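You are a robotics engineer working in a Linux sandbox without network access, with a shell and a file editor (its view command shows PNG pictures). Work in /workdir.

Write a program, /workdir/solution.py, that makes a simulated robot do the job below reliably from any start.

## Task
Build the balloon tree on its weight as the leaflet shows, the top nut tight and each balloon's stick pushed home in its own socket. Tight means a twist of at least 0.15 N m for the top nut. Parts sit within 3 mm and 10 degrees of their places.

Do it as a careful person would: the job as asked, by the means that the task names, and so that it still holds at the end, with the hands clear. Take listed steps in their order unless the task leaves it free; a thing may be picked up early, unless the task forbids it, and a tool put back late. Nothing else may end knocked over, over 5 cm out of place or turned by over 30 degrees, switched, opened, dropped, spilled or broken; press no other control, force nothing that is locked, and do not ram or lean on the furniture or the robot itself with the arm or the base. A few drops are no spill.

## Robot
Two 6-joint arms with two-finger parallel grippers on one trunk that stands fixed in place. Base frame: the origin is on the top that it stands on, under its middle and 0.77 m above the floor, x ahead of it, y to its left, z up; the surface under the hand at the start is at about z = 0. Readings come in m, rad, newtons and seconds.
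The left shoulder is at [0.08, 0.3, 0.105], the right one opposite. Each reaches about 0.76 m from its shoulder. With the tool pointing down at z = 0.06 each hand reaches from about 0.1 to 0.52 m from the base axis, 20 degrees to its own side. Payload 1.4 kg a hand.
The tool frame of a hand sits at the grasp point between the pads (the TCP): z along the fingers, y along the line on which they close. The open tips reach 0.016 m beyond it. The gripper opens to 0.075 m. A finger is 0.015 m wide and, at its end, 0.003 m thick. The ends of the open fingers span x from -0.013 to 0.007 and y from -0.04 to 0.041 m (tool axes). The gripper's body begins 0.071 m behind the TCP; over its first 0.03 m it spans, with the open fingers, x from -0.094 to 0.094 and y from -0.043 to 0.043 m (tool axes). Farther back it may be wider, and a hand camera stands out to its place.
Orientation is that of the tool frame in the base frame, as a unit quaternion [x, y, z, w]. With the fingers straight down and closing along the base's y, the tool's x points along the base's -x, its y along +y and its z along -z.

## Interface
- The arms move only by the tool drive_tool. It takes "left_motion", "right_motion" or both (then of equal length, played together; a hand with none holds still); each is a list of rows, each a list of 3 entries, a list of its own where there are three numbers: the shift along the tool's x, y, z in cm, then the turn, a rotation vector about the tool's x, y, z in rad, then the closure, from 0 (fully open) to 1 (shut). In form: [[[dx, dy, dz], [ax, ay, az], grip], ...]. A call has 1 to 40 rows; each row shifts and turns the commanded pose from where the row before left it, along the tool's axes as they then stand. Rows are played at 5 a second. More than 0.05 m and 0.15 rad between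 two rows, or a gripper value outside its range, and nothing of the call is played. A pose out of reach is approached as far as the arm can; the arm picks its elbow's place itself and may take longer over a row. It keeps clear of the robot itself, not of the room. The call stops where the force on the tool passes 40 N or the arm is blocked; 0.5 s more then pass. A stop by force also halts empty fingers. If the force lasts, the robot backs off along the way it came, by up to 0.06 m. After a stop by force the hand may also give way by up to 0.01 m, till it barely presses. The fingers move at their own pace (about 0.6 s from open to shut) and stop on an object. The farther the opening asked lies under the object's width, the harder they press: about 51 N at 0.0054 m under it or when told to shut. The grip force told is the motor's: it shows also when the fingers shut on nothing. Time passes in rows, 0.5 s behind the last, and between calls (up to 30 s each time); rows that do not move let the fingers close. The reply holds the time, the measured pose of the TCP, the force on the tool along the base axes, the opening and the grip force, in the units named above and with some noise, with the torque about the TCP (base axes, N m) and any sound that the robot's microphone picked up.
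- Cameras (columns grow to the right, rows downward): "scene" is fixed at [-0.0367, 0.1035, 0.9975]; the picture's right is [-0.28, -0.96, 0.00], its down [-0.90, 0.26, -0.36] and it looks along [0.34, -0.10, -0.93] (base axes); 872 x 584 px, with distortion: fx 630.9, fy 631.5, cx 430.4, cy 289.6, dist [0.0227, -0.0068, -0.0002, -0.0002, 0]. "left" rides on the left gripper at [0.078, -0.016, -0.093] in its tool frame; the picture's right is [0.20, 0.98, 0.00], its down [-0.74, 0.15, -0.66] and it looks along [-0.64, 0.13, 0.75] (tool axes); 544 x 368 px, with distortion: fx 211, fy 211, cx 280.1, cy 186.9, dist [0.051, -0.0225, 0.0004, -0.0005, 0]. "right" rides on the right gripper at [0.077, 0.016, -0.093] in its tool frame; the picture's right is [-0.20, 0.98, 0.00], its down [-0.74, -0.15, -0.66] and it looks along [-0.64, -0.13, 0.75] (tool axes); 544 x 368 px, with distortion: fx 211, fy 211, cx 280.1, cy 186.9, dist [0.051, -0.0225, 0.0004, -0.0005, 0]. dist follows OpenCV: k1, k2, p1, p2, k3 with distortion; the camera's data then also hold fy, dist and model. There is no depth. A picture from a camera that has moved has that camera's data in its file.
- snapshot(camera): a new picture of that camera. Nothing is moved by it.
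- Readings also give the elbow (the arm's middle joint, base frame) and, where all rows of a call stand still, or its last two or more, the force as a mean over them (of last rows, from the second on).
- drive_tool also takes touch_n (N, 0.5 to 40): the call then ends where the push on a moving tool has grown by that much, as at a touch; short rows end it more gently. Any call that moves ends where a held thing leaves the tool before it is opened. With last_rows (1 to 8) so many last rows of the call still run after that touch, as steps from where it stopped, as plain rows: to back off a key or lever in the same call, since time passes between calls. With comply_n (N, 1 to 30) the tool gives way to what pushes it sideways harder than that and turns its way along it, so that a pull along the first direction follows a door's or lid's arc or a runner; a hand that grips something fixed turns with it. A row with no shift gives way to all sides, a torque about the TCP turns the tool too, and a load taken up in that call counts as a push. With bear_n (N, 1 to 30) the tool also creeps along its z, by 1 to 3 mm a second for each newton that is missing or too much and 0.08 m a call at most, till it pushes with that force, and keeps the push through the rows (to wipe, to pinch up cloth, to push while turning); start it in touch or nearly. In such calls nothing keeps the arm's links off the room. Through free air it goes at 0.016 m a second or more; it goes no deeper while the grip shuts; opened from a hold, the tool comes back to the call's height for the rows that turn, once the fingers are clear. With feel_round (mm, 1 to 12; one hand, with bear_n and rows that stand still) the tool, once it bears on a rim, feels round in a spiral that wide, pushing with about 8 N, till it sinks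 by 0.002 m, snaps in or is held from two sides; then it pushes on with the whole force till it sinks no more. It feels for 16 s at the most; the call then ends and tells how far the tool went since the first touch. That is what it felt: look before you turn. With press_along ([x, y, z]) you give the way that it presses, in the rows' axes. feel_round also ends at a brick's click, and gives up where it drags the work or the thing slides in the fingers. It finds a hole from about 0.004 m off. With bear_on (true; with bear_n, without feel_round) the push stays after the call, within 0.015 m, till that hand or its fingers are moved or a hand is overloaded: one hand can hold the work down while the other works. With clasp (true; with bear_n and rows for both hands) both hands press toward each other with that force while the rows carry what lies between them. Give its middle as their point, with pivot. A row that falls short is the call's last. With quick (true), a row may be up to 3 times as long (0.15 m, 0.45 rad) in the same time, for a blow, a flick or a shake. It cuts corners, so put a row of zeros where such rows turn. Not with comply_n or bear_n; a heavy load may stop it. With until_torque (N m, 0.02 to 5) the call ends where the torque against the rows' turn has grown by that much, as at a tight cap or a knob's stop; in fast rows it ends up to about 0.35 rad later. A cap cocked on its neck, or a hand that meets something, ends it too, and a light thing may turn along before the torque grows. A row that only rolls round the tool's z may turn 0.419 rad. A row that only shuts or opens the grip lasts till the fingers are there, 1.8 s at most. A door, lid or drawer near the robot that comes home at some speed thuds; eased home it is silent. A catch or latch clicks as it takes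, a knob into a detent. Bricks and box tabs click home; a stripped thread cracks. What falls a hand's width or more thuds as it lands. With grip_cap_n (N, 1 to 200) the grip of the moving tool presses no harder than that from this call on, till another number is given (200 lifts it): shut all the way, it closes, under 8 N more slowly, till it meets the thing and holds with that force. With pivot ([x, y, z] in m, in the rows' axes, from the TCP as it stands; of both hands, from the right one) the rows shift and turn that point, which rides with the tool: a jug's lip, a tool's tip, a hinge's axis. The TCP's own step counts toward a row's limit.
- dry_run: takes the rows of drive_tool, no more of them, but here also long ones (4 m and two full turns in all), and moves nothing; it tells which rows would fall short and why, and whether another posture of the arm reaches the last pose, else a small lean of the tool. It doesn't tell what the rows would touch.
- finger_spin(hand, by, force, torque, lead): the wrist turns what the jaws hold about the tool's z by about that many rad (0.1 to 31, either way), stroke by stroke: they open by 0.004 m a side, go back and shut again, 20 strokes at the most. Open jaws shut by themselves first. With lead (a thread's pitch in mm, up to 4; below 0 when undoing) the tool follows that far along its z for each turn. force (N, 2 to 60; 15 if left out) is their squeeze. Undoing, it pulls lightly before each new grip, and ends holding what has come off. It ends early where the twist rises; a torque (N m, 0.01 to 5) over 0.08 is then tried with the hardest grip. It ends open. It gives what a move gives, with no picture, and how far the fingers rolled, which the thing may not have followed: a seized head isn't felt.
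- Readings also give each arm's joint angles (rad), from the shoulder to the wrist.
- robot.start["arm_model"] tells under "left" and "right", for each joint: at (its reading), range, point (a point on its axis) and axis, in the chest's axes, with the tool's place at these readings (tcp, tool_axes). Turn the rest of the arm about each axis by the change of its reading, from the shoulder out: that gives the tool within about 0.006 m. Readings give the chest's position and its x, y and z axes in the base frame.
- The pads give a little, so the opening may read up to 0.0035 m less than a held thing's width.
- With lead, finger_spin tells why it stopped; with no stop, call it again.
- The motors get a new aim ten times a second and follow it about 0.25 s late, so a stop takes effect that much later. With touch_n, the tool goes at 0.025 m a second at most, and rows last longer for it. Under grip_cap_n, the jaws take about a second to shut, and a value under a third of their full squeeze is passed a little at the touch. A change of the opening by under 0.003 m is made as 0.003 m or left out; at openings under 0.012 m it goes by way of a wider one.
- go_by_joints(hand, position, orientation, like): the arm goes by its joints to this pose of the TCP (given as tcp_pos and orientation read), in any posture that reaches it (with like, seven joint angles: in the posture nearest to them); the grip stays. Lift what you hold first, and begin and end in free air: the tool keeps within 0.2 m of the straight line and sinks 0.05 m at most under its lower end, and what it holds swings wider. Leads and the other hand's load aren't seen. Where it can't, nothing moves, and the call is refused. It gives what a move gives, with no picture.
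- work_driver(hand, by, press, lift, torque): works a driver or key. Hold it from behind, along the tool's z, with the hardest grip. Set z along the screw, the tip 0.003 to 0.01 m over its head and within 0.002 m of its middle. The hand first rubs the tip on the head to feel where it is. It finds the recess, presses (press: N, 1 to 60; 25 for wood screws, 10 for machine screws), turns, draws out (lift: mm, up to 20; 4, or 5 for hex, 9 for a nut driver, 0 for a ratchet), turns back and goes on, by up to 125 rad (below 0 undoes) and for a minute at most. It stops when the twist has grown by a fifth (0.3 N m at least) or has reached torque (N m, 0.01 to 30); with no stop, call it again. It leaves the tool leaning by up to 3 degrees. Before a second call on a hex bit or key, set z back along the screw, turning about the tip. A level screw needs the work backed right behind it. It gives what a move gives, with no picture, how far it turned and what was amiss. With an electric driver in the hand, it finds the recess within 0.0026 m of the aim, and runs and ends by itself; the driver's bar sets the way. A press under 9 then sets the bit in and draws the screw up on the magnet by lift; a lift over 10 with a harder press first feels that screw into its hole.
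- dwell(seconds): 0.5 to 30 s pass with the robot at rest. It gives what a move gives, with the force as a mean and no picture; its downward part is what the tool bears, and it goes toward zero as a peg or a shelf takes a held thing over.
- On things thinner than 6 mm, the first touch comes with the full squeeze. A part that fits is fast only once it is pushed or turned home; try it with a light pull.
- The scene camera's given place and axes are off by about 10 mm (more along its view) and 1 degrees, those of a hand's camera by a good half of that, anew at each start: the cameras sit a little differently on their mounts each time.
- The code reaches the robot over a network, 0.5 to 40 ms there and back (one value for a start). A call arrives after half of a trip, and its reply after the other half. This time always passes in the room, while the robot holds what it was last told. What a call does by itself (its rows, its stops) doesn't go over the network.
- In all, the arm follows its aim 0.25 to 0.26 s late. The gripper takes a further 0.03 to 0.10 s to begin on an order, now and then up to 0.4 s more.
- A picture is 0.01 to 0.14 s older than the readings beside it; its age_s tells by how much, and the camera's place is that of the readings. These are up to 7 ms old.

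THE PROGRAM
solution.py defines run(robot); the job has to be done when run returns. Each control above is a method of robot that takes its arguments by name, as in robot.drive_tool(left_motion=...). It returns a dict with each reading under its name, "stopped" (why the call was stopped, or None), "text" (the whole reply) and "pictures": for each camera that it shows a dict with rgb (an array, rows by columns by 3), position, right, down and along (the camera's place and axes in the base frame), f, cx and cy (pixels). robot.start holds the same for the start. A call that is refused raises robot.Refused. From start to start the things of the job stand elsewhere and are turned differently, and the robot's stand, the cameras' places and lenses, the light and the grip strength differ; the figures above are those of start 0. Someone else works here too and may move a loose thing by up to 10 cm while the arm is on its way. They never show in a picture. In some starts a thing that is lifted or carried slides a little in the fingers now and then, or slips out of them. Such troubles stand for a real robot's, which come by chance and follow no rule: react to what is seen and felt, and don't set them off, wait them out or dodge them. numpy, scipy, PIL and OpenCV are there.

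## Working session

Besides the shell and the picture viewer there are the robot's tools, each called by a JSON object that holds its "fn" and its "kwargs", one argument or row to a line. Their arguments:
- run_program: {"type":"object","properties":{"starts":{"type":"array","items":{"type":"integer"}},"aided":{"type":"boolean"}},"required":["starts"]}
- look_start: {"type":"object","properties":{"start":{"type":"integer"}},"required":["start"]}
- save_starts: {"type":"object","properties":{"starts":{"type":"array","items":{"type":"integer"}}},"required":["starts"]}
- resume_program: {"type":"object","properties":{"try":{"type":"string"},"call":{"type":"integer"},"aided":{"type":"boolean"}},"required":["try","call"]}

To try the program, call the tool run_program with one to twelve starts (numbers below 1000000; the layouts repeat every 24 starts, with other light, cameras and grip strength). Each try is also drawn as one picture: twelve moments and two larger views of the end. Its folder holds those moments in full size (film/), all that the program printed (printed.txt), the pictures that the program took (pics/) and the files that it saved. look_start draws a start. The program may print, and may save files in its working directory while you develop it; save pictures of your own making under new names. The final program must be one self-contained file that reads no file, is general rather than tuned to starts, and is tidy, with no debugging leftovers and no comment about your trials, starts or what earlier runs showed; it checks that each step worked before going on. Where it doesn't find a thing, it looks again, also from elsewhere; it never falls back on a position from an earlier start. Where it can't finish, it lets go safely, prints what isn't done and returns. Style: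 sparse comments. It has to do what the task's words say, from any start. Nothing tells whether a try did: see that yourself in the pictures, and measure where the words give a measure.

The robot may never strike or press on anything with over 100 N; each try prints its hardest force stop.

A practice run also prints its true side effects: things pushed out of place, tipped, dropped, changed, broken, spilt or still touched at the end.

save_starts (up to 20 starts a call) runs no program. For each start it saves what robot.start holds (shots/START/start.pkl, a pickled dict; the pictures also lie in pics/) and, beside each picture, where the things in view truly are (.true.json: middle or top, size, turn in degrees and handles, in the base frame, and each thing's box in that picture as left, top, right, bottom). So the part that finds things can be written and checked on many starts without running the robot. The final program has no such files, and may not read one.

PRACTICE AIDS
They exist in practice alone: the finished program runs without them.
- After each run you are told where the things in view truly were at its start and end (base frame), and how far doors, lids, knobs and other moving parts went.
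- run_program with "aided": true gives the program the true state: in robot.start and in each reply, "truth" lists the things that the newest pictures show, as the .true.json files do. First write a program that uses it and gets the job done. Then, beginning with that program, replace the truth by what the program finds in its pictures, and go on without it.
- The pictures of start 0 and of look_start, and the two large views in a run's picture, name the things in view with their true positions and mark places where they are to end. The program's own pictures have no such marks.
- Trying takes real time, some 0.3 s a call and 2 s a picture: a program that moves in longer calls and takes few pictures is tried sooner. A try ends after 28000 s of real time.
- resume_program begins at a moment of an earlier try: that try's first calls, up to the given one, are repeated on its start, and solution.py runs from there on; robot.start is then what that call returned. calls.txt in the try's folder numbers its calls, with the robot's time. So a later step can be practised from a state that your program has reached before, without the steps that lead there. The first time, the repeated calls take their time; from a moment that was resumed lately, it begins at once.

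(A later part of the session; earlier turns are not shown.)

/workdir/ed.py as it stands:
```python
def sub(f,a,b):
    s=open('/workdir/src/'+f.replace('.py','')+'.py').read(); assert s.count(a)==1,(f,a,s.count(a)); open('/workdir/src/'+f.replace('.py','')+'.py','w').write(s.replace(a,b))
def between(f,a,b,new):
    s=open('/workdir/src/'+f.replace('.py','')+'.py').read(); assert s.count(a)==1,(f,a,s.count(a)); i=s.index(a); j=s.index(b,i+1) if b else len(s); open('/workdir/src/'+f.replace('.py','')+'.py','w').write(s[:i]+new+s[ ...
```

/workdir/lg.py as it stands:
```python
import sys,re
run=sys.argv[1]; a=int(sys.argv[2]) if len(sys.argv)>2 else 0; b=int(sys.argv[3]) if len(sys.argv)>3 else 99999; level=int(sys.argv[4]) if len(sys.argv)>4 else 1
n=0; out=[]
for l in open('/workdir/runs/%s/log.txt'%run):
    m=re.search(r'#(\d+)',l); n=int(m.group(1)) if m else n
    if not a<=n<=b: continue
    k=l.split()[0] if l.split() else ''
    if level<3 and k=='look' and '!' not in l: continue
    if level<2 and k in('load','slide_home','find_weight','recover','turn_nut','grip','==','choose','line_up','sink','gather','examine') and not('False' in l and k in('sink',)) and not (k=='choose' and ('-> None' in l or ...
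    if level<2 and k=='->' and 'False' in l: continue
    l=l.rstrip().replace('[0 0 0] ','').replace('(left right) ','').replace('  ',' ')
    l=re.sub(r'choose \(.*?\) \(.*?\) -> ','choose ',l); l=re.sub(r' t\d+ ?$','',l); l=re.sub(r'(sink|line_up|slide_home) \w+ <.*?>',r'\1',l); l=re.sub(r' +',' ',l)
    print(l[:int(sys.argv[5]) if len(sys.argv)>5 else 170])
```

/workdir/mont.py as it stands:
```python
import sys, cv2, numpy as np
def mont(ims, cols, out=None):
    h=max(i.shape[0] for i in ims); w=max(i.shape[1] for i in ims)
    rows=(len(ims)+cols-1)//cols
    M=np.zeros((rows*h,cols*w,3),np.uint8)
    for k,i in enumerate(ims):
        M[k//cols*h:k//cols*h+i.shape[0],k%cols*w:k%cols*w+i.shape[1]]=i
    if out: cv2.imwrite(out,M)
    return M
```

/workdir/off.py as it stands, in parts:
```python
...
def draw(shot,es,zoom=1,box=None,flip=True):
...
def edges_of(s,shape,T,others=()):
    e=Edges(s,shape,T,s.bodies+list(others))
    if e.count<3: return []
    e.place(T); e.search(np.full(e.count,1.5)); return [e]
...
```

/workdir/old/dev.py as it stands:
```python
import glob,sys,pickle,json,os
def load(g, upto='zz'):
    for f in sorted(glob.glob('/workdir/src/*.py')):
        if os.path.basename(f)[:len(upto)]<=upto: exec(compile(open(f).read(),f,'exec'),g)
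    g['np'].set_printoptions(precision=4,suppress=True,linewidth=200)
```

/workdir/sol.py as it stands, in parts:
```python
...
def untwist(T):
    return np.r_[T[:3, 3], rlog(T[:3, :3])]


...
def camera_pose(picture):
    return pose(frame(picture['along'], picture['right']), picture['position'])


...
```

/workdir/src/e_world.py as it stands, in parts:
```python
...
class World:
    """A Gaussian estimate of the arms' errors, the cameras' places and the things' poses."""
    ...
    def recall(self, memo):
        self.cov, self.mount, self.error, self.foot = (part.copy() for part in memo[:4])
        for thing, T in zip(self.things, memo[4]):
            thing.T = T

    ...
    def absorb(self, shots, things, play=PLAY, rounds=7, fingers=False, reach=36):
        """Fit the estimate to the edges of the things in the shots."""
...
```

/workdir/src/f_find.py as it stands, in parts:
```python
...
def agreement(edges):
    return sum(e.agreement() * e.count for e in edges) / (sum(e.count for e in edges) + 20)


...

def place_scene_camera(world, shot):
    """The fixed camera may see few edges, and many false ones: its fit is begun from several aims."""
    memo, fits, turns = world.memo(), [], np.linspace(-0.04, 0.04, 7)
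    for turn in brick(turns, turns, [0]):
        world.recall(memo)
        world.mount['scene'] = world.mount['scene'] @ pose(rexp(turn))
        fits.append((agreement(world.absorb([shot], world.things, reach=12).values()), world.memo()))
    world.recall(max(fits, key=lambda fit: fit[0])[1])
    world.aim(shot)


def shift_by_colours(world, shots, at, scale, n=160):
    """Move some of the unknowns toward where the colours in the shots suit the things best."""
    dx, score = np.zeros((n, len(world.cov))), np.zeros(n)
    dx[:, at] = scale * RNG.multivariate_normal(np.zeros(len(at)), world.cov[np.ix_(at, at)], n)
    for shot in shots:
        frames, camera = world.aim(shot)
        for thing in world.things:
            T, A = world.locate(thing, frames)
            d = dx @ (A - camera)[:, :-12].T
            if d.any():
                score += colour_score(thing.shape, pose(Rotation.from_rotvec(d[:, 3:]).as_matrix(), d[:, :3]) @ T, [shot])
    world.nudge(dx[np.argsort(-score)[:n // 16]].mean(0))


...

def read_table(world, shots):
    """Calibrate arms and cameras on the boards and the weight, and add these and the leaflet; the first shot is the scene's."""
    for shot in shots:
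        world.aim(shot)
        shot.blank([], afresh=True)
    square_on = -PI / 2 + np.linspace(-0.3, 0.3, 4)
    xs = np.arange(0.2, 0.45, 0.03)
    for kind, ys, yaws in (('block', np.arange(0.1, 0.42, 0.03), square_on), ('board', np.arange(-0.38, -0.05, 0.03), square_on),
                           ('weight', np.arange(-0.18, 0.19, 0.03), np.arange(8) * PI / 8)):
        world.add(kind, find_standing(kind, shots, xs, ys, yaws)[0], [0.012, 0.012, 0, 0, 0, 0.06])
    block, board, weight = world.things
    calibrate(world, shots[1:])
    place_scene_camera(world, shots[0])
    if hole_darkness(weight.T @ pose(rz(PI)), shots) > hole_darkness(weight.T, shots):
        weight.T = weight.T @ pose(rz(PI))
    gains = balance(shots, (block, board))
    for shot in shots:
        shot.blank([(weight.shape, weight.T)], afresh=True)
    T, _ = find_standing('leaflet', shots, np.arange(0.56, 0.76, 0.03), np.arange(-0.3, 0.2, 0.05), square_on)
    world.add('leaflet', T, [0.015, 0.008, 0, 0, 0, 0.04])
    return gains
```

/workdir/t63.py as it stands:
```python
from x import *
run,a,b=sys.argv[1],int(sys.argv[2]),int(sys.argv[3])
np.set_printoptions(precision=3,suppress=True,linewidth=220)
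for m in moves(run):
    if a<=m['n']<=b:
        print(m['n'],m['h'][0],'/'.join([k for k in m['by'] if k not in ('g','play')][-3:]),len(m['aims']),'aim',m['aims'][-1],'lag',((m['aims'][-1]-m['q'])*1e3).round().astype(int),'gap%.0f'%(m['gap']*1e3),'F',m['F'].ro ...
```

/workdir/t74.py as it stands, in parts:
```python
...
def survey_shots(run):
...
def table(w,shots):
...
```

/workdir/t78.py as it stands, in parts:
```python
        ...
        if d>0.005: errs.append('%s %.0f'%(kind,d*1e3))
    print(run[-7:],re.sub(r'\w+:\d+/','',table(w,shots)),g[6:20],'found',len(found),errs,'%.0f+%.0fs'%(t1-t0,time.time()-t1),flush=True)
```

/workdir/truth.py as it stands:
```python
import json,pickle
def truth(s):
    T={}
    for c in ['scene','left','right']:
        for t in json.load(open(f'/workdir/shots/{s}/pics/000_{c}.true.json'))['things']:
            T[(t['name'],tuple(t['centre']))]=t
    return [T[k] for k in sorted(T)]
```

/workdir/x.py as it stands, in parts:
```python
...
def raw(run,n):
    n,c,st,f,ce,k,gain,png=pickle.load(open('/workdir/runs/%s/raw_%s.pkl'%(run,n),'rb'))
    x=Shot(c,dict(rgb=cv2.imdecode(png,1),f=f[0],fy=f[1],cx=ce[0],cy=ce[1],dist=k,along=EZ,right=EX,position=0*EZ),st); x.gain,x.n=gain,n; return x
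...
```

```bash
cd /workdir; for r in 039_start16 038_start8; do grep -m1 gather runs/$r/log.txt | cut -c1-420; grep "gather" runs/$r/log.txt | grep -v "{'" | sed -n 2,3p | cut -c1-200; done; python - <<'E'
from truth import truth
for s in (16,8):
    print([(t['name'][:9],t['centre'][:3],t.get('tilt')) for t in truth(s)])
E
python lg.py 039_start14 0 110 3 190 | head -50
```

```text
  gather (. . . . . . .) -> purple[194 129   6]/t84 purple[350 252   5]/t1 teal[207 228   5]/t2 teal[434 192   5]/t0 pink[368 145   5]/t2 pink[274 275   4]/t1 star[417 297   3]/t1 bow[ 230 -301   18]/t0 nut[ 222 -219   35]/t0 hub4[ 378 -213   18]/t0 hub2[ 292 -216   19]/t4 sleeve[ 276 -352   11]/t1 missing {'sleeve': 1} #46 t83 cpu5
  gather (. . . . . . .) -> purple[197 157   5]/t2 purple[340 267   5]/t1 teal[ 482 -169    4]/t83 teal[195 266   5]/t1 pink[340 159   5]/t1 pink[267 303   5]/t1 star[398 294  25]/t82 bow[ 228 -327   12]/t0 nut[ 228 -246   31]/t90 hub4[ 380 -161   19]/t0 hub2[ 315 -274   19]/t2 sleeve[373 -42  12]/t1 missing {'sleeve': 1} #89 t160 cpu6
    gather (. . . . . . .) -> teal[ 364 -279   39]/t101 missing {} #1348 t1964 
[('balloon b', [0.316, 0.21, 0.011], 0), ('balloon t', [0.614, -0.067, 0.133], 0), ('balloon w', [0.32, -0.019, 0.064], 0), ('four-sock', [0.375, -0.213, 0.032], 0), ('gold star', [0.412, 0.298, 0.07], 2), ('hub board', [0.302, -0.253, 0.009], 0), ('pegged bo', [0.229, -0.301, 0.025], 0), ('pink hear', [0.271, 0.275, 0.073], 2), ('pink hear', [0.361, 0.146, 0.073], 3), ('purple he', [0.131, 0.097, 0.011], 83), ('purple he', [0.347, 0.254, 0.073], 2), ('spacer sl', [0.275, -0.352, 0.012], 0), ('spacer sl', [0.433, -0.323, 0.012], 0), ('teal roun', [0.43, 0.193, 0.076], 2), ('top nut', [0.22, -0.219, 0.035], 0), ('two-socke', [0.289, -0.216, 0.031], 4)]
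[('balloon b', [0.306, 0.229, 0.011], 0), ('balloon w', [0.247, 0.006, 0.064], 0), ('four-sock', [0.382, -0.162, 0.032], 0), ('gold star', [0.418, 0.23, 0.034], 82), ('hub board', [0.309, -0.203, 0.009], 0), ('pegged bo', [0.229, -0.328, 0.02], 0), ('pink hear', [0.271, 0.299, 0.073], 2), ('pink hear', [0.34, 0.158, 0.073], 2), ('purple he', [0.196, 0.156, 0.073], 2), ('purple he', [0.339, 0.266, 0.073], 2), ('spacer sl', [0.226, -0.168, 0.03], 0), ('spacer sl', [0.374, -0.043, 0.012], 0), ('teal roun', [0.196, 0.264, 0.076], 2), ('teal roun', [0.485, -0.1, 0.012], 83), ('top nut', [0.229, -0.247, 0.031], 90), ('two-socke', [0.316, -0.276, 0.031], 3)]
survey #0
 gather (. . . . . . .) -> purple[345 285 5]/t2 purple[202 175 5]/t1 teal[ 444 -123 4]/t83 teal[166 732 10]/t86 pink[346 176 5]/t2 pink[273 320 5]/t2 star[418 320 3]/t0 bow[ 257 -327 13]/t0 
== ck #47 t95 cpu 12 wall 115
stand_weight #48
 best_stand -> [220 40 0] yaw 0 from [258 -20 0] yaw 106, [0.56 0.53 0.91 0.69 0.8 0.86 0.74 0.85 0.82 0.91 0.7 0.89 0.91] #48 t95 cpu11
 take left weight rod/a11/z85 [258 -20 0] #48
 look #51 l: weight 304/0.03!
 !! the weight is not where it was (in grip) #51
== ck (trouble) #52
recover #52
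 look #57 s+l+r: weight 583/0.04!
 locate weight -> True [194 39 0] #57
== ck #58 t119 cpu 24 wall 162
stand_weight #59
 best_stand -> [220 -40 0] yaw 180 from [194 38 0] yaw 106, [0.61 0.55 0.87 0.73 0.8 0.91 0.75 0.82 0.87 0.69 0.9 0.91 0.89] #59 t119 cpu9
 take left weight rod/a11/z85 [194 38 0] #59
 !! the left arm was held up (in take) #60
== ck (trouble) #60
recover #60
 locate weight -> False [195 38 0] #65
== ck #66 t137 cpu 34 wall 186
stand_weight #67
 best_stand -> [200 -20 0] yaw -30 from [195 38 0] yaw 106, [0.59 0.42 0.91 0.74 0.87 0.88 0.84 0.69 0.83 0.91 0.87 0.68 0.86] #67 t137 cpu9
 take right weight rod/a48/z70 [195 38 0] #68
 look #71 r: weight 333/0.17!
 !! the weight is not where it was (in grip) #71
== ck (trouble) #72
recover #72
 locate weight -> False [195 38 0] #77
== ck #78 t161 cpu 44 wall 217
stand_weight #79
 best_stand -> [220 -40 0] yaw 180 from [195 38 0] yaw 106, [0.66 0.52 0.84 0.77 0.8 0.89 0.75 0.74 0.85 0.69 0.9 0.91 0.89] #79 t161 cpu9
 take left weight rod/a11/z85 [195 38 0] #80
 !! the left arm was held up (in take) #81
== ck (trouble) #81
recover #81
 locate weight -> False [195 38 0] #86
== ck #87 t184 cpu 53 wall 244
stand_weight #88
 best_stand -> [220 -40 0] yaw 180 from [195 38 0] yaw 106, [0.57 0.52 0.91 0.63 0.8 0.89 0.76 0.8 0.87 0.69 0.9 0.91 0.89] #88 t184 cpu9
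 take left weight rod/a11/z85 [195 38 0] #88
 !! the left arm was held up (in take) #89
== ck (trouble) #89
recover #89
 locate weight -> False [195 38 0] #94
== ck #95 t196 cpu 62 wall 265
stand_weight #96
 best_stand -> [220 -40 0] yaw 180 from [195 38 0] yaw 106, [0.58 0.49 0.91 0.69 0.8 0.88 0.75 0.85 0.73 0.69 0.9 0.91 0.89] #96 t196 cpu9
 take left weight rod/a11/z85 [195 38 0] #96
 !! the left arm was held up (in take) #97
```

```bash
cd /workdir; python t63.py 039_start14 60 60; grep -n "#60\b" runs/039_start14/log.txt | cut -c1-300; sed -n 60,61p runs/039_start14/calls.txt | cut -c1-200; grep -v "^ *\(look\|load\|==\|choose\|grip\|take\|put\|fetched\|sink\|line_up\|slide\|feel\|->\|examine\|gather\|turn_nut\|locate\|recover\|hand_over\|!!\|draw_out\|stand\|best_\|survey\|tour\|brace\|screw\|tighten\|inspect\)" runs/039_start*/log.txt | cut -c1-220 | sed 's/runs.039_start//; s/.log.txt//' | head -60
```

```text
60 l take/stand_weight/advance 24 aim [ 1.08   0.04   1.795  1.165  1.505 -0.197] lag [ 3 30 36 66 33  9] gap26 F [ 2 -2  5]
17:    !! the left arm was held up (in take) #60 t134
18:== ck (trouble) #60 t134
19:recover  #60 t134
60 133.8 s drive_tool
61 134.6 s go_by_joints
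10:Traceback (most recent call last):
10:  File "/workdir/x.py", line 163, in full
10:    job.build(); job.stand_down()
10:    ~~~~~~~~~^^
10:  File "/workdir/sol.py", line 2817, in build
10:    self.recover()
10:    ~~~~~~~~~~~~^^
10:  File "/workdir/x.py", line 150, in recover
10:    if TROUBLE[0]>TROUBLE[1]: raise RuntimeError('too many setbacks')
10:                              ^^^^^^^^^^^^^^^^^^^^^^^^^^^^^^^^^^^^^^^
10:RuntimeError: too many setbacks
10:
11:  backed off left [-8.  7. 16.] #600 t915
11:  backed off right [ -1. -23.  33.] #773 t1148
11:  backed off right [-20. -13.  32.] #879 t1295
11:  backed off left [-16.  30.  20.] #911 t1327
12:  backed off right [-2. -9. 18.] #298 t443
12:  backed off left [-13.   4.  31.] #571 t896
12:  PUSH 8 rel[ 0.7  0.2 -2.2  0.1 -0.6  0.1] gap4.2 F[ 4 -2  5] #673 t1020
12:  PUSH 14 rel[ 1.1  1.3 -4.5  0.4 -1.  -0. ] gap4.2 F[ 7 -2 12] #674 t1021
12:  PUSH 20 rel[ 1.3  2.8 -8.5  0.7 -1.6 -0.2] gap4.2 F[10 -1 16] #675 t1022
12:    #676 drive_tool: stopped in row 4 (right hand): the arm was blocked; the commanded pose is now the measured one | stops so far: 1 / stopped in row 4 (right hand): the arm was blocked; the com
12:  PUSH 26 rel[ 1.1  0.8 -2.6  0.1 -0.6  0.1] gap4.2 F[ 1 -1  4] #676 t1024
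12:    #677 drive_tool: stopped in row 16 (right hand): the arm was blocked; the commanded pose is now the measured one | stops so far: 2 / stopped in row 16 (right hand): the arm was blocked; the c
12:  PUSH 26 rel[ 1.   0.5 -2.4  0.  -0.5  0.2] gap4.2 F[ 1 -2  4] #677 t1028
12:    #678 drive_tool: None | stops so far: 2
12:  PUSH 0 rel[ 0.6  0.  -1.3 -0.1 -0.2  0.2] gap4.2 F[ 1 -1  3] #678 t1029
12:  PUSH after rel[-0.1 -0.5  0.6 -0.8 -0.3  0.1] gap4.2 F[ 1 -1  3] weight [325, -53, 64] y-14.0 t0 | purple [382, -71, 163] y162.0 t32 | purple [266, -36, 162] y-18.0 t35
12:    #681 drive_tool: None | stops so far: 2
12:    #682 drive_tool: None | stops so far: 2
12:    #683 go_by_joints: None | stops so far: 2
12:    #684 drive_tool: None | stops so far: 2
12:  #687 dwell: None | stops so far: 2
12:    #689 drive_tool: None | stops so far: 2
12:    #691 drive_tool: None | stops so far: 2
12:  #694 dwell: None | stops so far: 2
12:    #696 drive_tool: None | stops so far: 2
12:    #697 drive_tool: None | stops so far: 2
12:    #698 drive_tool: None | stops so far: 2
12:      #700 drive_tool: None | stops so far: 2
12:      #702 drive_tool: None | stops so far: 2
12:      #703 drive_tool: None | stops so far: 2
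12:      #704 drive_tool: None | stops so far: 2
12:  #705 drive_tool: None | stops so far: 2
12:  #706 drive_tool: None | stops so far: 2
12:  #707 drive_tool: None | stops so far: 2
12:  #708 drive_tool: None | stops so far: 2
12:  #709 drive_tool: None | stops so far: 2
12:  #710 drive_tool: None | stops so far: 2
12:  #712 dwell: None | stops so far: 2
12:    #713 drive_tool: None | stops so far: 2
12:    #714 drive_tool: None | stops so far: 2
12:    #716 drive_tool: None | stops so far: 2
12:      #719 drive_tool: None | stops so far: 2
12:      #720 drive_tool: None | stops so far: 2
12:      #721 drive_tool: None | stops so far: 2
12:      #724 drive_tool: None | stops so far: 2
12:      #725 drive_tool: None | stops so far: 2
12:      #726 drive_tool: None | stops so far: 2
12:      #727 drive_tool: None | stops so far: 2
```

```bash
cd /workdir; cat dev.py t63.py; for n in 49 59 80 88 96; do python t63.py 039_start14 $n $((n+2)); done
```

```text
import glob,sys,pickle,json,os,copyreg,importlib
def source():
    return ''.join(open(f).read() for f in sorted(glob.glob('/workdir/src/*.py')))
def build():
    s=source()
    if not os.path.exists('/workdir/sol.py') or open('/workdir/sol.py').read()!=s:
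        tmp='/workdir/sol.%d.tmp'%os.getpid(); open(tmp,'w').write(s); os.replace(tmp,'/workdir/sol.py')
build()
import sol
sol.np.set_printoptions(precision=4,suppress=True,linewidth=200)
NAMED={**sol.SHAPES,'FINGER':sol.FINGER,'PALM':sol.PALM,**{'L%d'%k:s for k,s in enumerate(sol.LINKS)}}
def named(k): return NAMED[k]
def _red(s):
    for k,v in NAMED.items():
        if v is s: return named,(k,)
    return object.__reduce_ex__(s,2)
copyreg.pickle(sol.Shape,_red)
def place_no(k): return sol.PLACES[k]
copyreg.pickle(sol.Place,lambda p:(place_no,(sol.PLACES.index(p),)))
def load(g,upto=None): g.update({k:v for k,v in vars(sol).items() if not k.startswith('__')})
STD=('tcp_pos','orientation','ft_force','wrist_torque','finger_gap','grip_force','joint angles','elbow','mean force','chest','joints allow')
def odd(text): return [l for l in text.split('\n') if l.strip() and not l.startswith('t:') and not any(k in l.split(':')[0] for k in STD)]
class Rec:
    """Wraps the robot and logs every call."""
    def __init__(s,robot,n=0): s.robot,s.start,s.Refused,s.log,s.n,s.truth=robot,robot.start,robot.Refused,[],n,robot.start.get('truth')
    def __getattr__(s,name):
        if name.startswith('__'): raise AttributeError(name)
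        def call(**kw):
            s.n+=1
            r=getattr(s.robot,name)(**kw)
            s.log.append((name,kw,{k:v for k,v in r.items() if k!='pictures'})); s.truth=r.get('truth') or s.truth
            if name not in('snapshot','dry_run') and (odd(r['text']) or r.get('stopped')): print('  #%d %s: %s | %s'%(s.n,name,r.get('stopped'),' / '.join(odd(r['text']))[:400]))
            return r
        return call
from x import *
run,a,b=sys.argv[1],int(sys.argv[2]),int(sys.argv[3])
np.set_printoptions(precision=3,suppress=True,linewidth=220)
for m in moves(run):
    if a<=m['n']<=b:
        print(m['n'],m['h'][0],'/'.join([k for k in m['by'] if k not in ('g','play')][-3:]),len(m['aims']),'aim',m['aims'][-1],'lag',((m['aims'][-1]-m['q'])*1e3).round().astype(int),'gap%.0f'%(m['gap']*1e3),'F',m['F'].round().astype(int))
49 l take/stand_weight/advance 1 aim [-0.8   -0.37   1.62   1.26   1.571  0.   ] lag [ -8  -7  -2 -15  -1   4] gap26 F [1 0 0]
50 l take/stand_weight/advance 37 aim [0.994 0.417 1.299 1.393 1.752 1.254] lag [ -3  15 -13   0  11  -7] gap26 F [-5  7 -4]
60 l take/stand_weight/advance 24 aim [ 1.08   0.04   1.795  1.165  1.505 -0.197] lag [ 3 30 36 66 33  9] gap26 F [ 2 -2  5]
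80 r stand_weight/advance/build 23 aim [-0.807 -0.392  1.591  1.313  1.601  0.001] lag [ -1  -3 -25  18  16  18] gap25 F [ 0  1 -5]
81 l take/stand_weight/advance 24 aim [ 1.08   0.04   1.794  1.165  1.506 -0.23 ] lag [  7  61  41  53  17 -20] gap26 F [-1  2 13]
89 l take/stand_weight/advance 4 aim [ 1.081  0.041  1.793  1.165  1.507 -0.231] lag [  6  60  41  52  16 -16] gap26 F [ 0  4 12]
97 l take/stand_weight/advance 4 aim [ 1.08   0.041  1.793  1.165  1.507 -0.231] lag [  5  60  41  52  15 -15] gap26 F [-1  4 11]
```

```bash
cd /workdir; ls runs/039_start14/raw_* | sed 's/.*raw_//; s/.pkl//' | sort -n | sed -n 24,50p | tr '\n' ' '; python - <<'E'
from x import *
from mont import mont
run='039_start14'; ims=[]
for k in ('84s','85l','86r','55s'):
    x=raw(run,k); im=x.rgb[...,::-1]
    ims.append(cv2.resize(im if k[-1]=='s' else im[::-1,::-1],(780,525),interpolation=cv2.INTER_CUBIC))
mont(ims,2,'v/a.png')
E
```

```text
51l 55s 56l 57r 59s 63s 64l 65r 67s 71r 75s 76l 77r 79s 84s 85l 86r 88s 92s 93l 94r 96s 100s 101l 102r 104s 107r 
```

View /workdir/v/a.png

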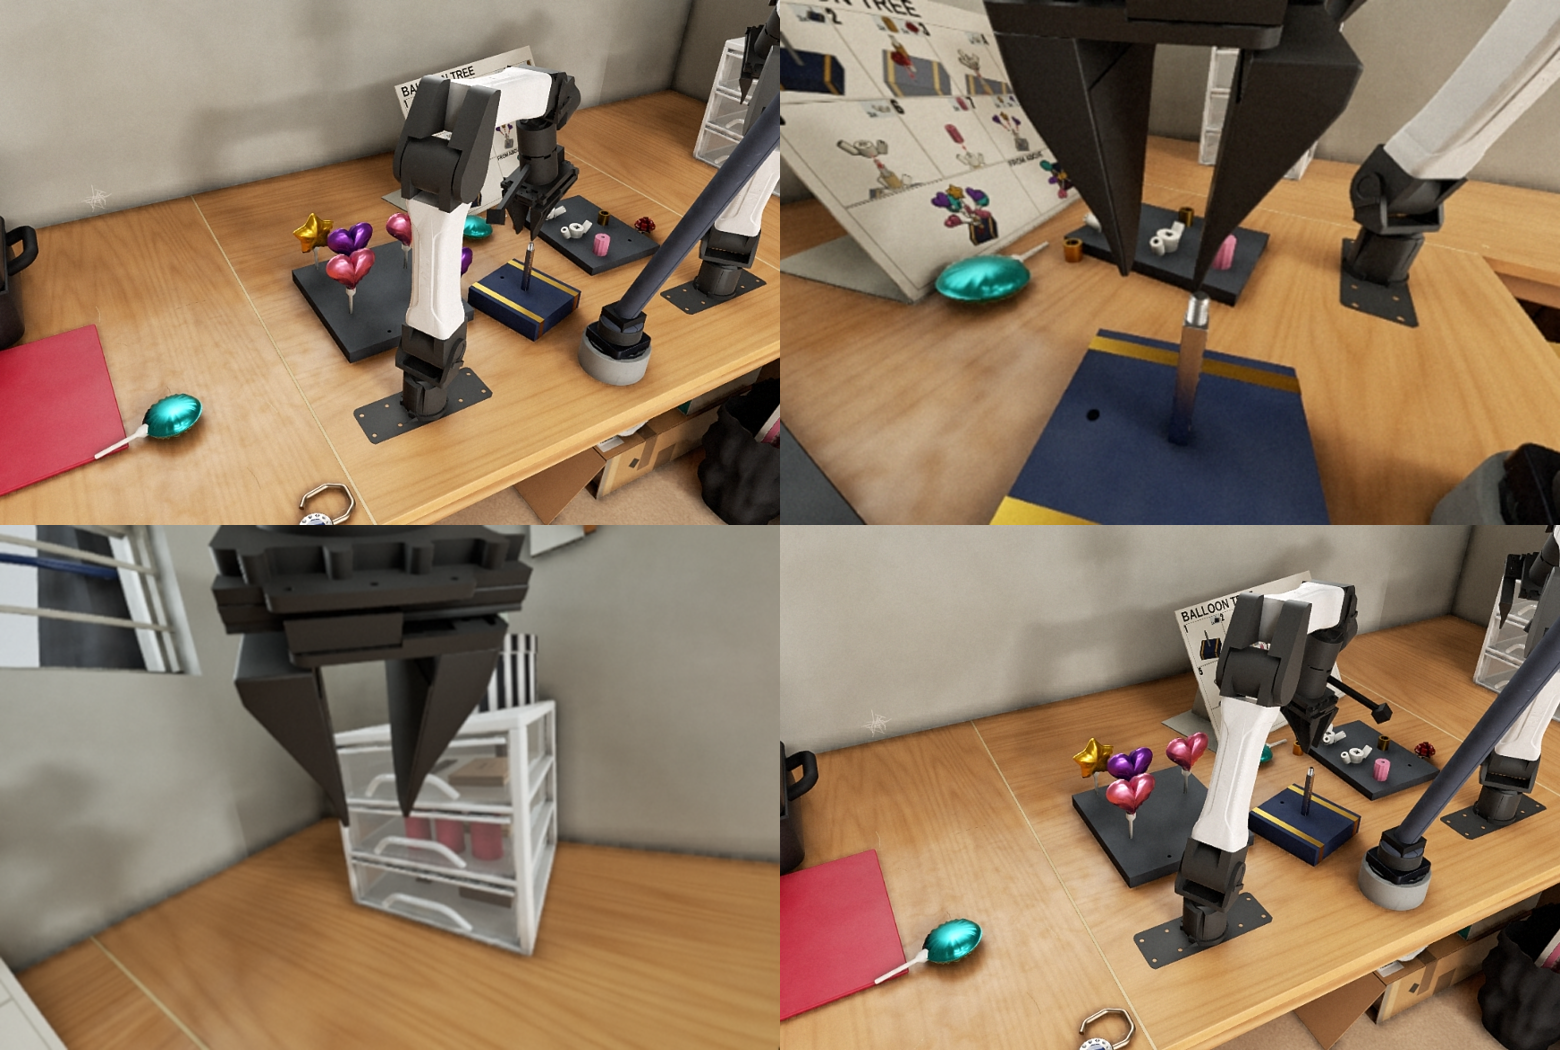

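```bash
cd /workdir; for s in 19 18; do echo "--- $s"; grep -B5 -A4 '!! the weight' runs/039_start$s/log.txt | grep -v "==\|fetched\|stops so far" | cut -c1-170 | sed 's/  */ /g'; done
```

```text
--- 19
--- 18
 PUSH 0 rel[-11.7 2. -7.4 -0.1 0.3 -1. ] gap4.6 F[-3 4 5] #655 t993
 look #657 l+r: purple 148/0.53 weight 157/0.07! purple 87/0.12! star 167/0.11! sleeve 64/0.08 hub4 160/0.08 hub2 229/0.09 nut 119/0.13!
 load purple moved [-0.3 -0.1 0.2 -0.8 -0.6 -0.1] gap4.6 F[-3 4 5]
 !! the weight is not where it was (in put) #658 t996
recover #658 t996
```

```bash
cd /workdir; grep -h "draw_out" runs/039_start*/log.txt | sed 's/  */ /g; s/draw_out //' | cut -c1-70 | grep False; grep -h "draw_out True" runs/039_start*/log.txt | awk '{print $4}' | sort -n | uniq -c | tr '\n' ' '; echo; grep -h "feel_in" runs/039_start*/log.txt | awk '{print $2}' | sort | uniq -c; grep -c "feel_in False" runs/039_start*/log.txt; grep -h "relax moved" runs/039_start*/log.txt | head
```

```text
False steps 9 [-0.8 0.2 2.6] gap31.7 F[-2 1 -2] #757 t1133
False steps 9 [-0.1 -0.1 1.6] gap31.3 F[ 5 8 -2] #846 t1268
False steps 9 [-1.5 0.1 2.9] gap31.6 F[ 8 0 -1] #938 t1363
False steps 9 [-1.1 0.2 2.6] gap31.6 F[ 6 0 -1] #980 t1410
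False steps 9 [-1.5 1.3 1.9] gap5.2 F[ 3 4 -5] #769 t1174
False steps 9 [-0.1 -0.8 1.2] gap31.7 F[ 1 4 -3] #774 t1163
      4 2      16 3      14 4       4 5       2 7       2 8 
     12 False
    131 True
runs/039_start10/log.txt:0
runs/039_start11/log.txt:0
runs/039_start12/log.txt:0
runs/039_start13/log.txt:0
runs/039_start14/log.txt:0
runs/039_start15/log.txt:0
runs/039_start16/log.txt:0
runs/039_start17/log.txt:8
runs/039_start18/log.txt:2
runs/039_start19/log.txt:2
  relax moved left [0.001 0.015] #161 t255
  relax moved left [0.002 0.025] #327 t431
```

```bash
cd /workdir; grep -l "draw_out False" runs/039_start*/log.txt; python t63.py 039_start12 745 758 | cut -c1-190;  python t63.py 039_start13 836 847 | cut -c1-190; grep -h -A1 '!!' runs/039_start19/log.txt | cut -c1-150;  grep -h "Setback" runs/039_start19/printed.txt
```

```text
runs/039_start12/log.txt
runs/039_start13/log.txt
runs/039_start16/log.txt
runs/039_start18/log.txt
746 l grip/take/fetch 4 aim [ 0.029  0.154  1.808  0.915  0.803 -1.295] lag [  6 -30  37 -49  10  15] gap54 F [2 1 3]
747 l take/fetch/advance 1 aim [ 0.027  0.174  1.781  0.933  0.803 -1.337] lag [  3 -22  10 -21   8  -8] gap54 F [-6 -1 -2]
748 l take/fetch/advance 1 aim [ 0.027  0.174  1.781  0.933  0.803 -1.337] lag [  3 -22  11 -22   7   2] gap32 F [-5 -1 -1]
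749 l fetch/advance/build 1 aim [ 0.027  0.158  1.78   0.947  0.803 -1.309] lag [  4 -37  10  -8   6  25] gap32 F [-3  0  0]
750 l fetch/advance/build 1 aim [ 0.027  0.153  1.78   0.947  0.803 -1.3  ] lag [  4 -41  11  -9   5  33] gap32 F [-3 -1 -2]
751 l fetch/advance/build 1 aim [ 0.027  0.153  1.78   0.948  0.803 -1.299] lag [  2 -41  13 -10   5  27] gap32 F [-3  1 -1]
752 l fetch/advance/build 1 aim [ 0.027  0.153  1.776  0.95   0.803 -1.295] lag [  2 -40  10  -5   4  24] gap32 F [-1  1 -1]
753 l fetch/advance/build 1 aim [ 0.027  0.153  1.776  0.95   0.803 -1.291] lag [  2 -41   9  -2   3  18] gap32 F [0 1 0]
754 l fetch/advance/build 1 aim [ 0.027  0.153  1.776  0.95   0.803 -1.285] lag [  2 -41  11  -3   3  22] gap32 F [-1  1 -1]
755 l fetch/advance/build 1 aim [ 0.027  0.153  1.776  0.95   0.803 -1.282] lag [  2 -41  10  -3   3  24] gap32 F [-3  0 -2]
756 l fetch/advance/build 1 aim [ 0.027  0.153  1.775  0.95   0.803 -1.282] lag [  3 -41  15  -8   3  25] gap32 F [-4  0 -4]
757 l fetch/advance/build 1 aim [ 0.027  0.153  1.771  0.95   0.803 -1.278] lag [  3 -40  10  -6   2  20] gap32 F [-2  1 -2]
758 l fetch/advance/build 1 aim [ 0.022  0.211  1.787  0.954  0.775 -1.353] lag [  0   3  26  -6  -7 -16] gap32 F [-6 -1  1]
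836 r take/fetch/advance 1 aim [ 1.163  0.878  0.919  0.332  1.175 -0.222] lag [  3  15  -9   7 -16   7] gap54 F [ -5 -12  -2]
837 r take/fetch/advance 1 aim [ 1.163  0.878  0.919  0.332  1.175 -0.222] lag [  3  15  -9   9 -12   6] gap31 F [-2 -5 -1]
838 r fetch/advance/build 1 aim [ 1.163  0.83   0.919  0.332  1.179 -0.222] lag [  5 -32  -9   9  -8   5] gap31 F [ 2  2 -3]
839 r fetch/advance/build 1 aim [ 1.162  0.821  0.919  0.332  1.179 -0.211] lag [  4 -39  -9   8  -8  16] gap31 F [ 2  3 -4]
840 r fetch/advance/build 1 aim [ 1.162  0.818  0.919  0.332  1.18  -0.207] lag [  3 -42  -9   7 -10  18] gap31 F [ 4  8 -1]
841 r fetch/advance/build 1 aim [ 1.162  0.817  0.919  0.332  1.181 -0.216] lag [  4 -42  -9   8  -7   8] gap31 F [ 4  8 -2]
842 r fetch/advance/build 1 aim [ 1.162  0.817  0.919  0.332  1.181 -0.216] lag [  4 -42  -9   8  -7   8] gap31 F [ 4  8 -1]
843 r fetch/advance/build 1 aim [ 1.162  0.817  0.919  0.332  1.181 -0.216] lag [  4 -42  -9   8  -7   8] gap31 F [ 5  8 -1]
844 r fetch/advance/build 1 aim [ 1.162  0.817  0.919  0.332  1.181 -0.216] lag [  4 -42  -9   8  -7   8] gap31 F [ 4  8 -2]
845 r fetch/advance/build 1 aim [ 1.162  0.817  0.919  0.332  1.181 -0.216] lag [  4 -42  -9   8  -7   8] gap31 F [ 3  8 -2]
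846 r fetch/advance/build 1 aim [ 1.162  0.817  0.919  0.332  1.181 -0.216] lag [  4 -42  -9   8  -7   8] gap31 F [ 5  8 -2]
847 r fetch/advance/build 1 aim [ 1.162  0.891  0.93   0.31   1.183 -0.244] lag [  2  29   1 -15  -6 -16] gap31 F [-3 -4  1]
  !! the bow does not go in (in put) #326 t430
== ck (trouble) #326 t430
--
    !! the fingers did not shut on the purple (in grip) #710 t1056
== ck (trouble) #710 t1056
Setback: the weight is not where it was
Setback: the weight is not where it was
Setback: the weight is not where it was
Setback: it found no way there; nothing moved
Setback: it found no way there; nothing moved
Setback: the bow does not go in
Setback: the fingers did not shut on the purple
```

```bash
cd /workdir; grep -B2 -A6 'weight [0-9/.]*!' runs/039_start19/log.txt | grep -v "==\|fetched" | cut -c1-170 | sed 's/  */ /g' | head -30; ls runs/039_start19/look_*s.jpg
```

```text
 look #63 r+s: weight 597/0.37
look #65 s: weight 265/0.13!
recover #66 t130
 locate weight -> False [224 -41 0] #71 t132 
look #73 s: weight 262/0.14!
recover #74 t135
 locate weight -> False [224 -40 0] #79 t136 
look #81 s: weight 262/0.16!
recover #82 t139
 locate weight -> False [224 -40 0] #87 t140 
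examine bow #89 t141
 backed off right [ -7. -12. 15.] #91 t144
runs/039_start19/look_65s.jpg
runs/039_start19/look_73s.jpg
runs/039_start19/look_81s.jpg
```

```bash
cd /workdir; python - <<'E'
from t74 import *
from mont import mont
from off import edges_of,draw
S,start,shots=survey_shots('039_start19'); w=World(start); read_table(w,shots); s=shots[0]
es=[e for t in w.things[:3] for e in edges_of(s,t.shape,t.T,[(o.shape,o.T) for o in w.things if o is not t])]
a=draw(s,es,1.25); b=cv2.imread('runs/039_start19/look_65s.jpg')
print(untwist(inv(camera_pose(start['pictures']['scene']))@w.mount['scene'])*U, w.mount['scene'][:3,3])
mont([cv2.resize(i[100:600,200:900],None,fx=1.12,fy=1.12) for i in (a,b)],2,'v/a.png')
E
```

```text
[  7.6046   2.2354 -15.2577  -0.332   -0.3608   0.9264] [-0.5479  0.6052  0.8489]
```

View /workdir/v/a.png

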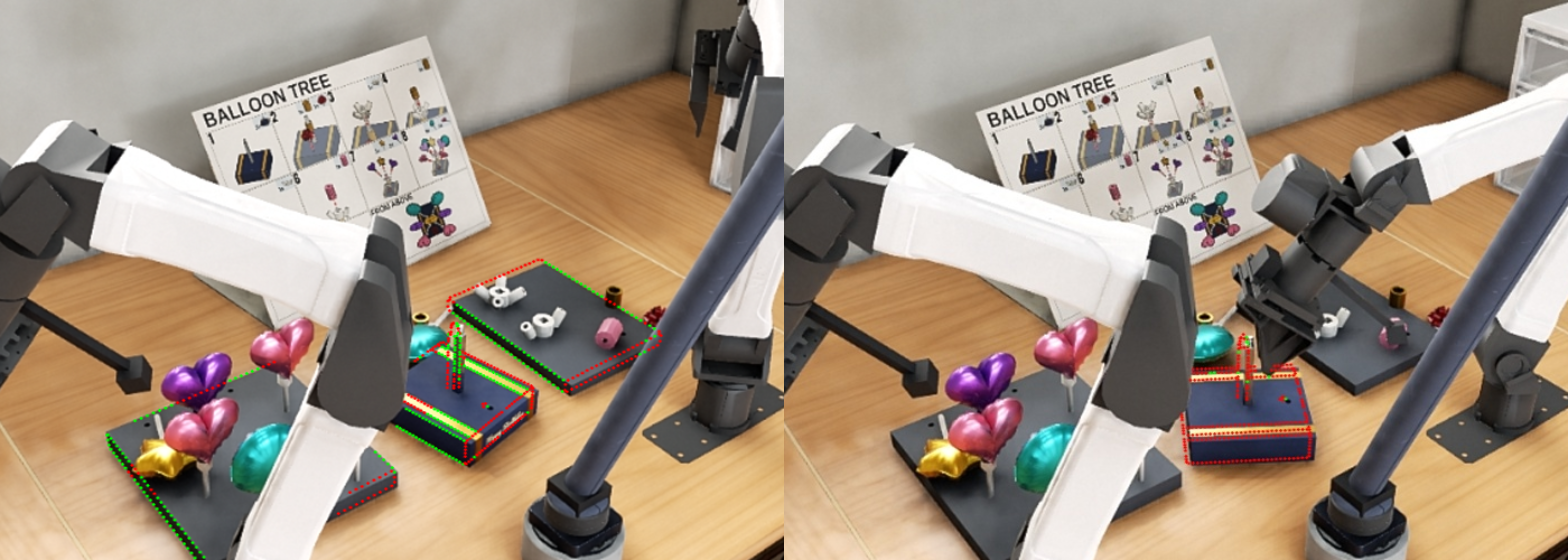

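```bash
cd /workdir; python - <<'E'
from ed import *
between('f_find','def place_scene_camera','def shift_by_colours','')
sub('f_find','def read_table(world, shots):','''def place_scene_camera(world, shot):
    """The fixed camera may see few edges, and many false ones: its fit is begun many times."""
    memo, fits = world.memo(), []
    for _ in range(24):
        world.recall(memo)
        for scale in (1.5, 1, 0.6, 0.3):
            shift_by_colours(world, [shot], np.r_[world.mount_at['scene']], scale)
        for reach in (10, 5):
            world.cov = memo[0]
            edges = world.absorb([shot], world.things, reach=reach)
        fits.append((agreement(edges.values()), world.memo()))
    world.recall(max(fits, key=lambda fit: fit[0])[1])
    world.aim(shot)
    print(np.sort([f[0] for f in fits])[::-2].round(2))


def read_table(world, shots):''')
E
cat > t79.py <<'E'
from t74 import *
import re
for run in sys.argv[1:]:
    S,start,shots=survey_shots(run); w=World(start); t0=time.time(); read_table(w,shots)
    print('   ',run[-7:],re.sub(r'\w+:\d+/','',table(w,shots[:1]))[-15:],(untwist(inv(camera_pose(start['pictures']['scene']))@w.mount['scene'])*U).round(1),'%.0fs'%(time.time()-t0),flush=True)
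E
export OMP_NUM_THREADS=1 OPENBLAS_NUM_THREADS=1; (python t79.py $(cd runs; ls -d 039_start1*) > o0.txt 2>&1 & sleep 2; python t79.py $(cd runs; ls -d 038_start*) > o1.txt 2>&1; wait); cat o0.txt o1.txt | paste - - | sed 's/  */ /g; s/0\.\([0-9]\)/.\1/g'
```

```text
[.75 .75 .75 .75 .75 .75 .75 .75 .75 .75 .75 .74]	 start10 .58 .72 .72 [-7.5 2.6 7.3 -.3 -0. .5] 7s
[.66 .65 .65 .65 .49 .48 .47 .27 .2 .18 .18 .17]	 start11 .52 .61 .63 [ 1.8 -4. 3.4 .3 0. .7] 7s
[.74 .74 .73 .73 .73 .73 .73 .73 .73 .73 .73 .73]	 start12 .50 .76 .75 [-4.6 .8 12.3 .3 1.1 .6] 7s
[.79 .79 .79 .79 .79 .79 .79 .79 .79 .79 .79 .79]	 start13 .72 .77 .76 [ 5.3 .5 -4.4 -.7 -.6 -.6] 8s
[.7 .7 .7 .7 .7 .7 .7 .7 .7 .7 .7 .7]	 start14 .68 .64 .59 [-2.9 6.3 7.6 .3 -.2 -0. ] 9s
[.78 .78 .78 .78 .78 .78 .78 .78 .78 .78 .78 .78]	 start15 .54 .77 .61 [ .6 -1.8 -9.8 .6 .7 .1] 8s
[.71 .71 .71 .71 .71 .71 .71 .71 .71 .71 .71 .71]	 start16 .58 .73 .62 [ 5. 6.4 1.7 -.7 -.2 -.1] 8s
[.76 .76 .76 .76 .76 .76 .76 .76 .76 .76 .76 .76]	 start17 .61 .77 .68 [ -2. 1.7 -13.7 .2 .2 -.1] 8s
[.71 .71 .71 .71 .71 .71 .71 .71 .71 .71 .71 .71]	 start18 .59 .66 .73 [ 5.3 3.6 -1.5 -.2 -.4 -.3] 8s
[.71 .71 .71 .71 .71 .71 .71 .71 .71 .71 .71 .71]	 start19 .67 .68 .67 [-5.4 15.5 .6 .3 -.1 .3] 8s
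[.77 .77 .77 .77 .77 .77 .77 .77 .77 .77 .77 .77]	 _start0 .63 .75 .76 [ 5.2 -3.2 -6.7 .8 .2 0. ] 7s
[.75 .75 .75 .75 .75 .75 .75 .75 .75 .75 .75 .75]	 _start1 .59 .75 .74 [ 6. -6.7 5.1 .9 .2 -.9] 7s
[.75 .75 .75 .75 .75 .75 .75 .75 .75 .75 .75 .75]	 _start2 .68 .67 .76 [ 2. -4.8 6. -.5 -.5 -.5] 8s
[.72 .72 .72 .72 .72 .72 .72 .72 .72 .72 .72 .72]	 _start3 .61 .70 .71 [ -6.9 12.5 -29. .3 .4 -.8] 8s
[.69 .69 .69 .69 .69 .69 .69 .69 .69 .69 .69 .69]	 _start4 .65 .63 .69 [ 9.2 1.2 -7.6 -0. -.6 -.4] 8s
[.75 .75 .75 .75 .75 .75 .75 .75 .75 .75 .75 .75]	 _start5 .64 .69 .77 [-9.7 -2.5 24.3 -0. -0. -.5] 8s
[.72 .72 .72 .72 .72 .72 .72 .72 .72 .72 .72 .72]	 _start7 .59 .71 .71 [-3.4 -2.2 -3.3 1.3 0. -.1] 8s
[.76 .75 .75 .75 .75 .75 .75 .75 .75 .75 .75 .75]	 _start8 .69 .67 .76 [ 4.5 -9.5 -27.7 -.7 1. .7] 8s
[.58 .58 .58 .58 .58 .58 .58 .58 .58 .58 .58 .58]	 _start9 .49 .59 .55 [-1.9 -7.3 -.8 .8 .7 -.5] 8s
```

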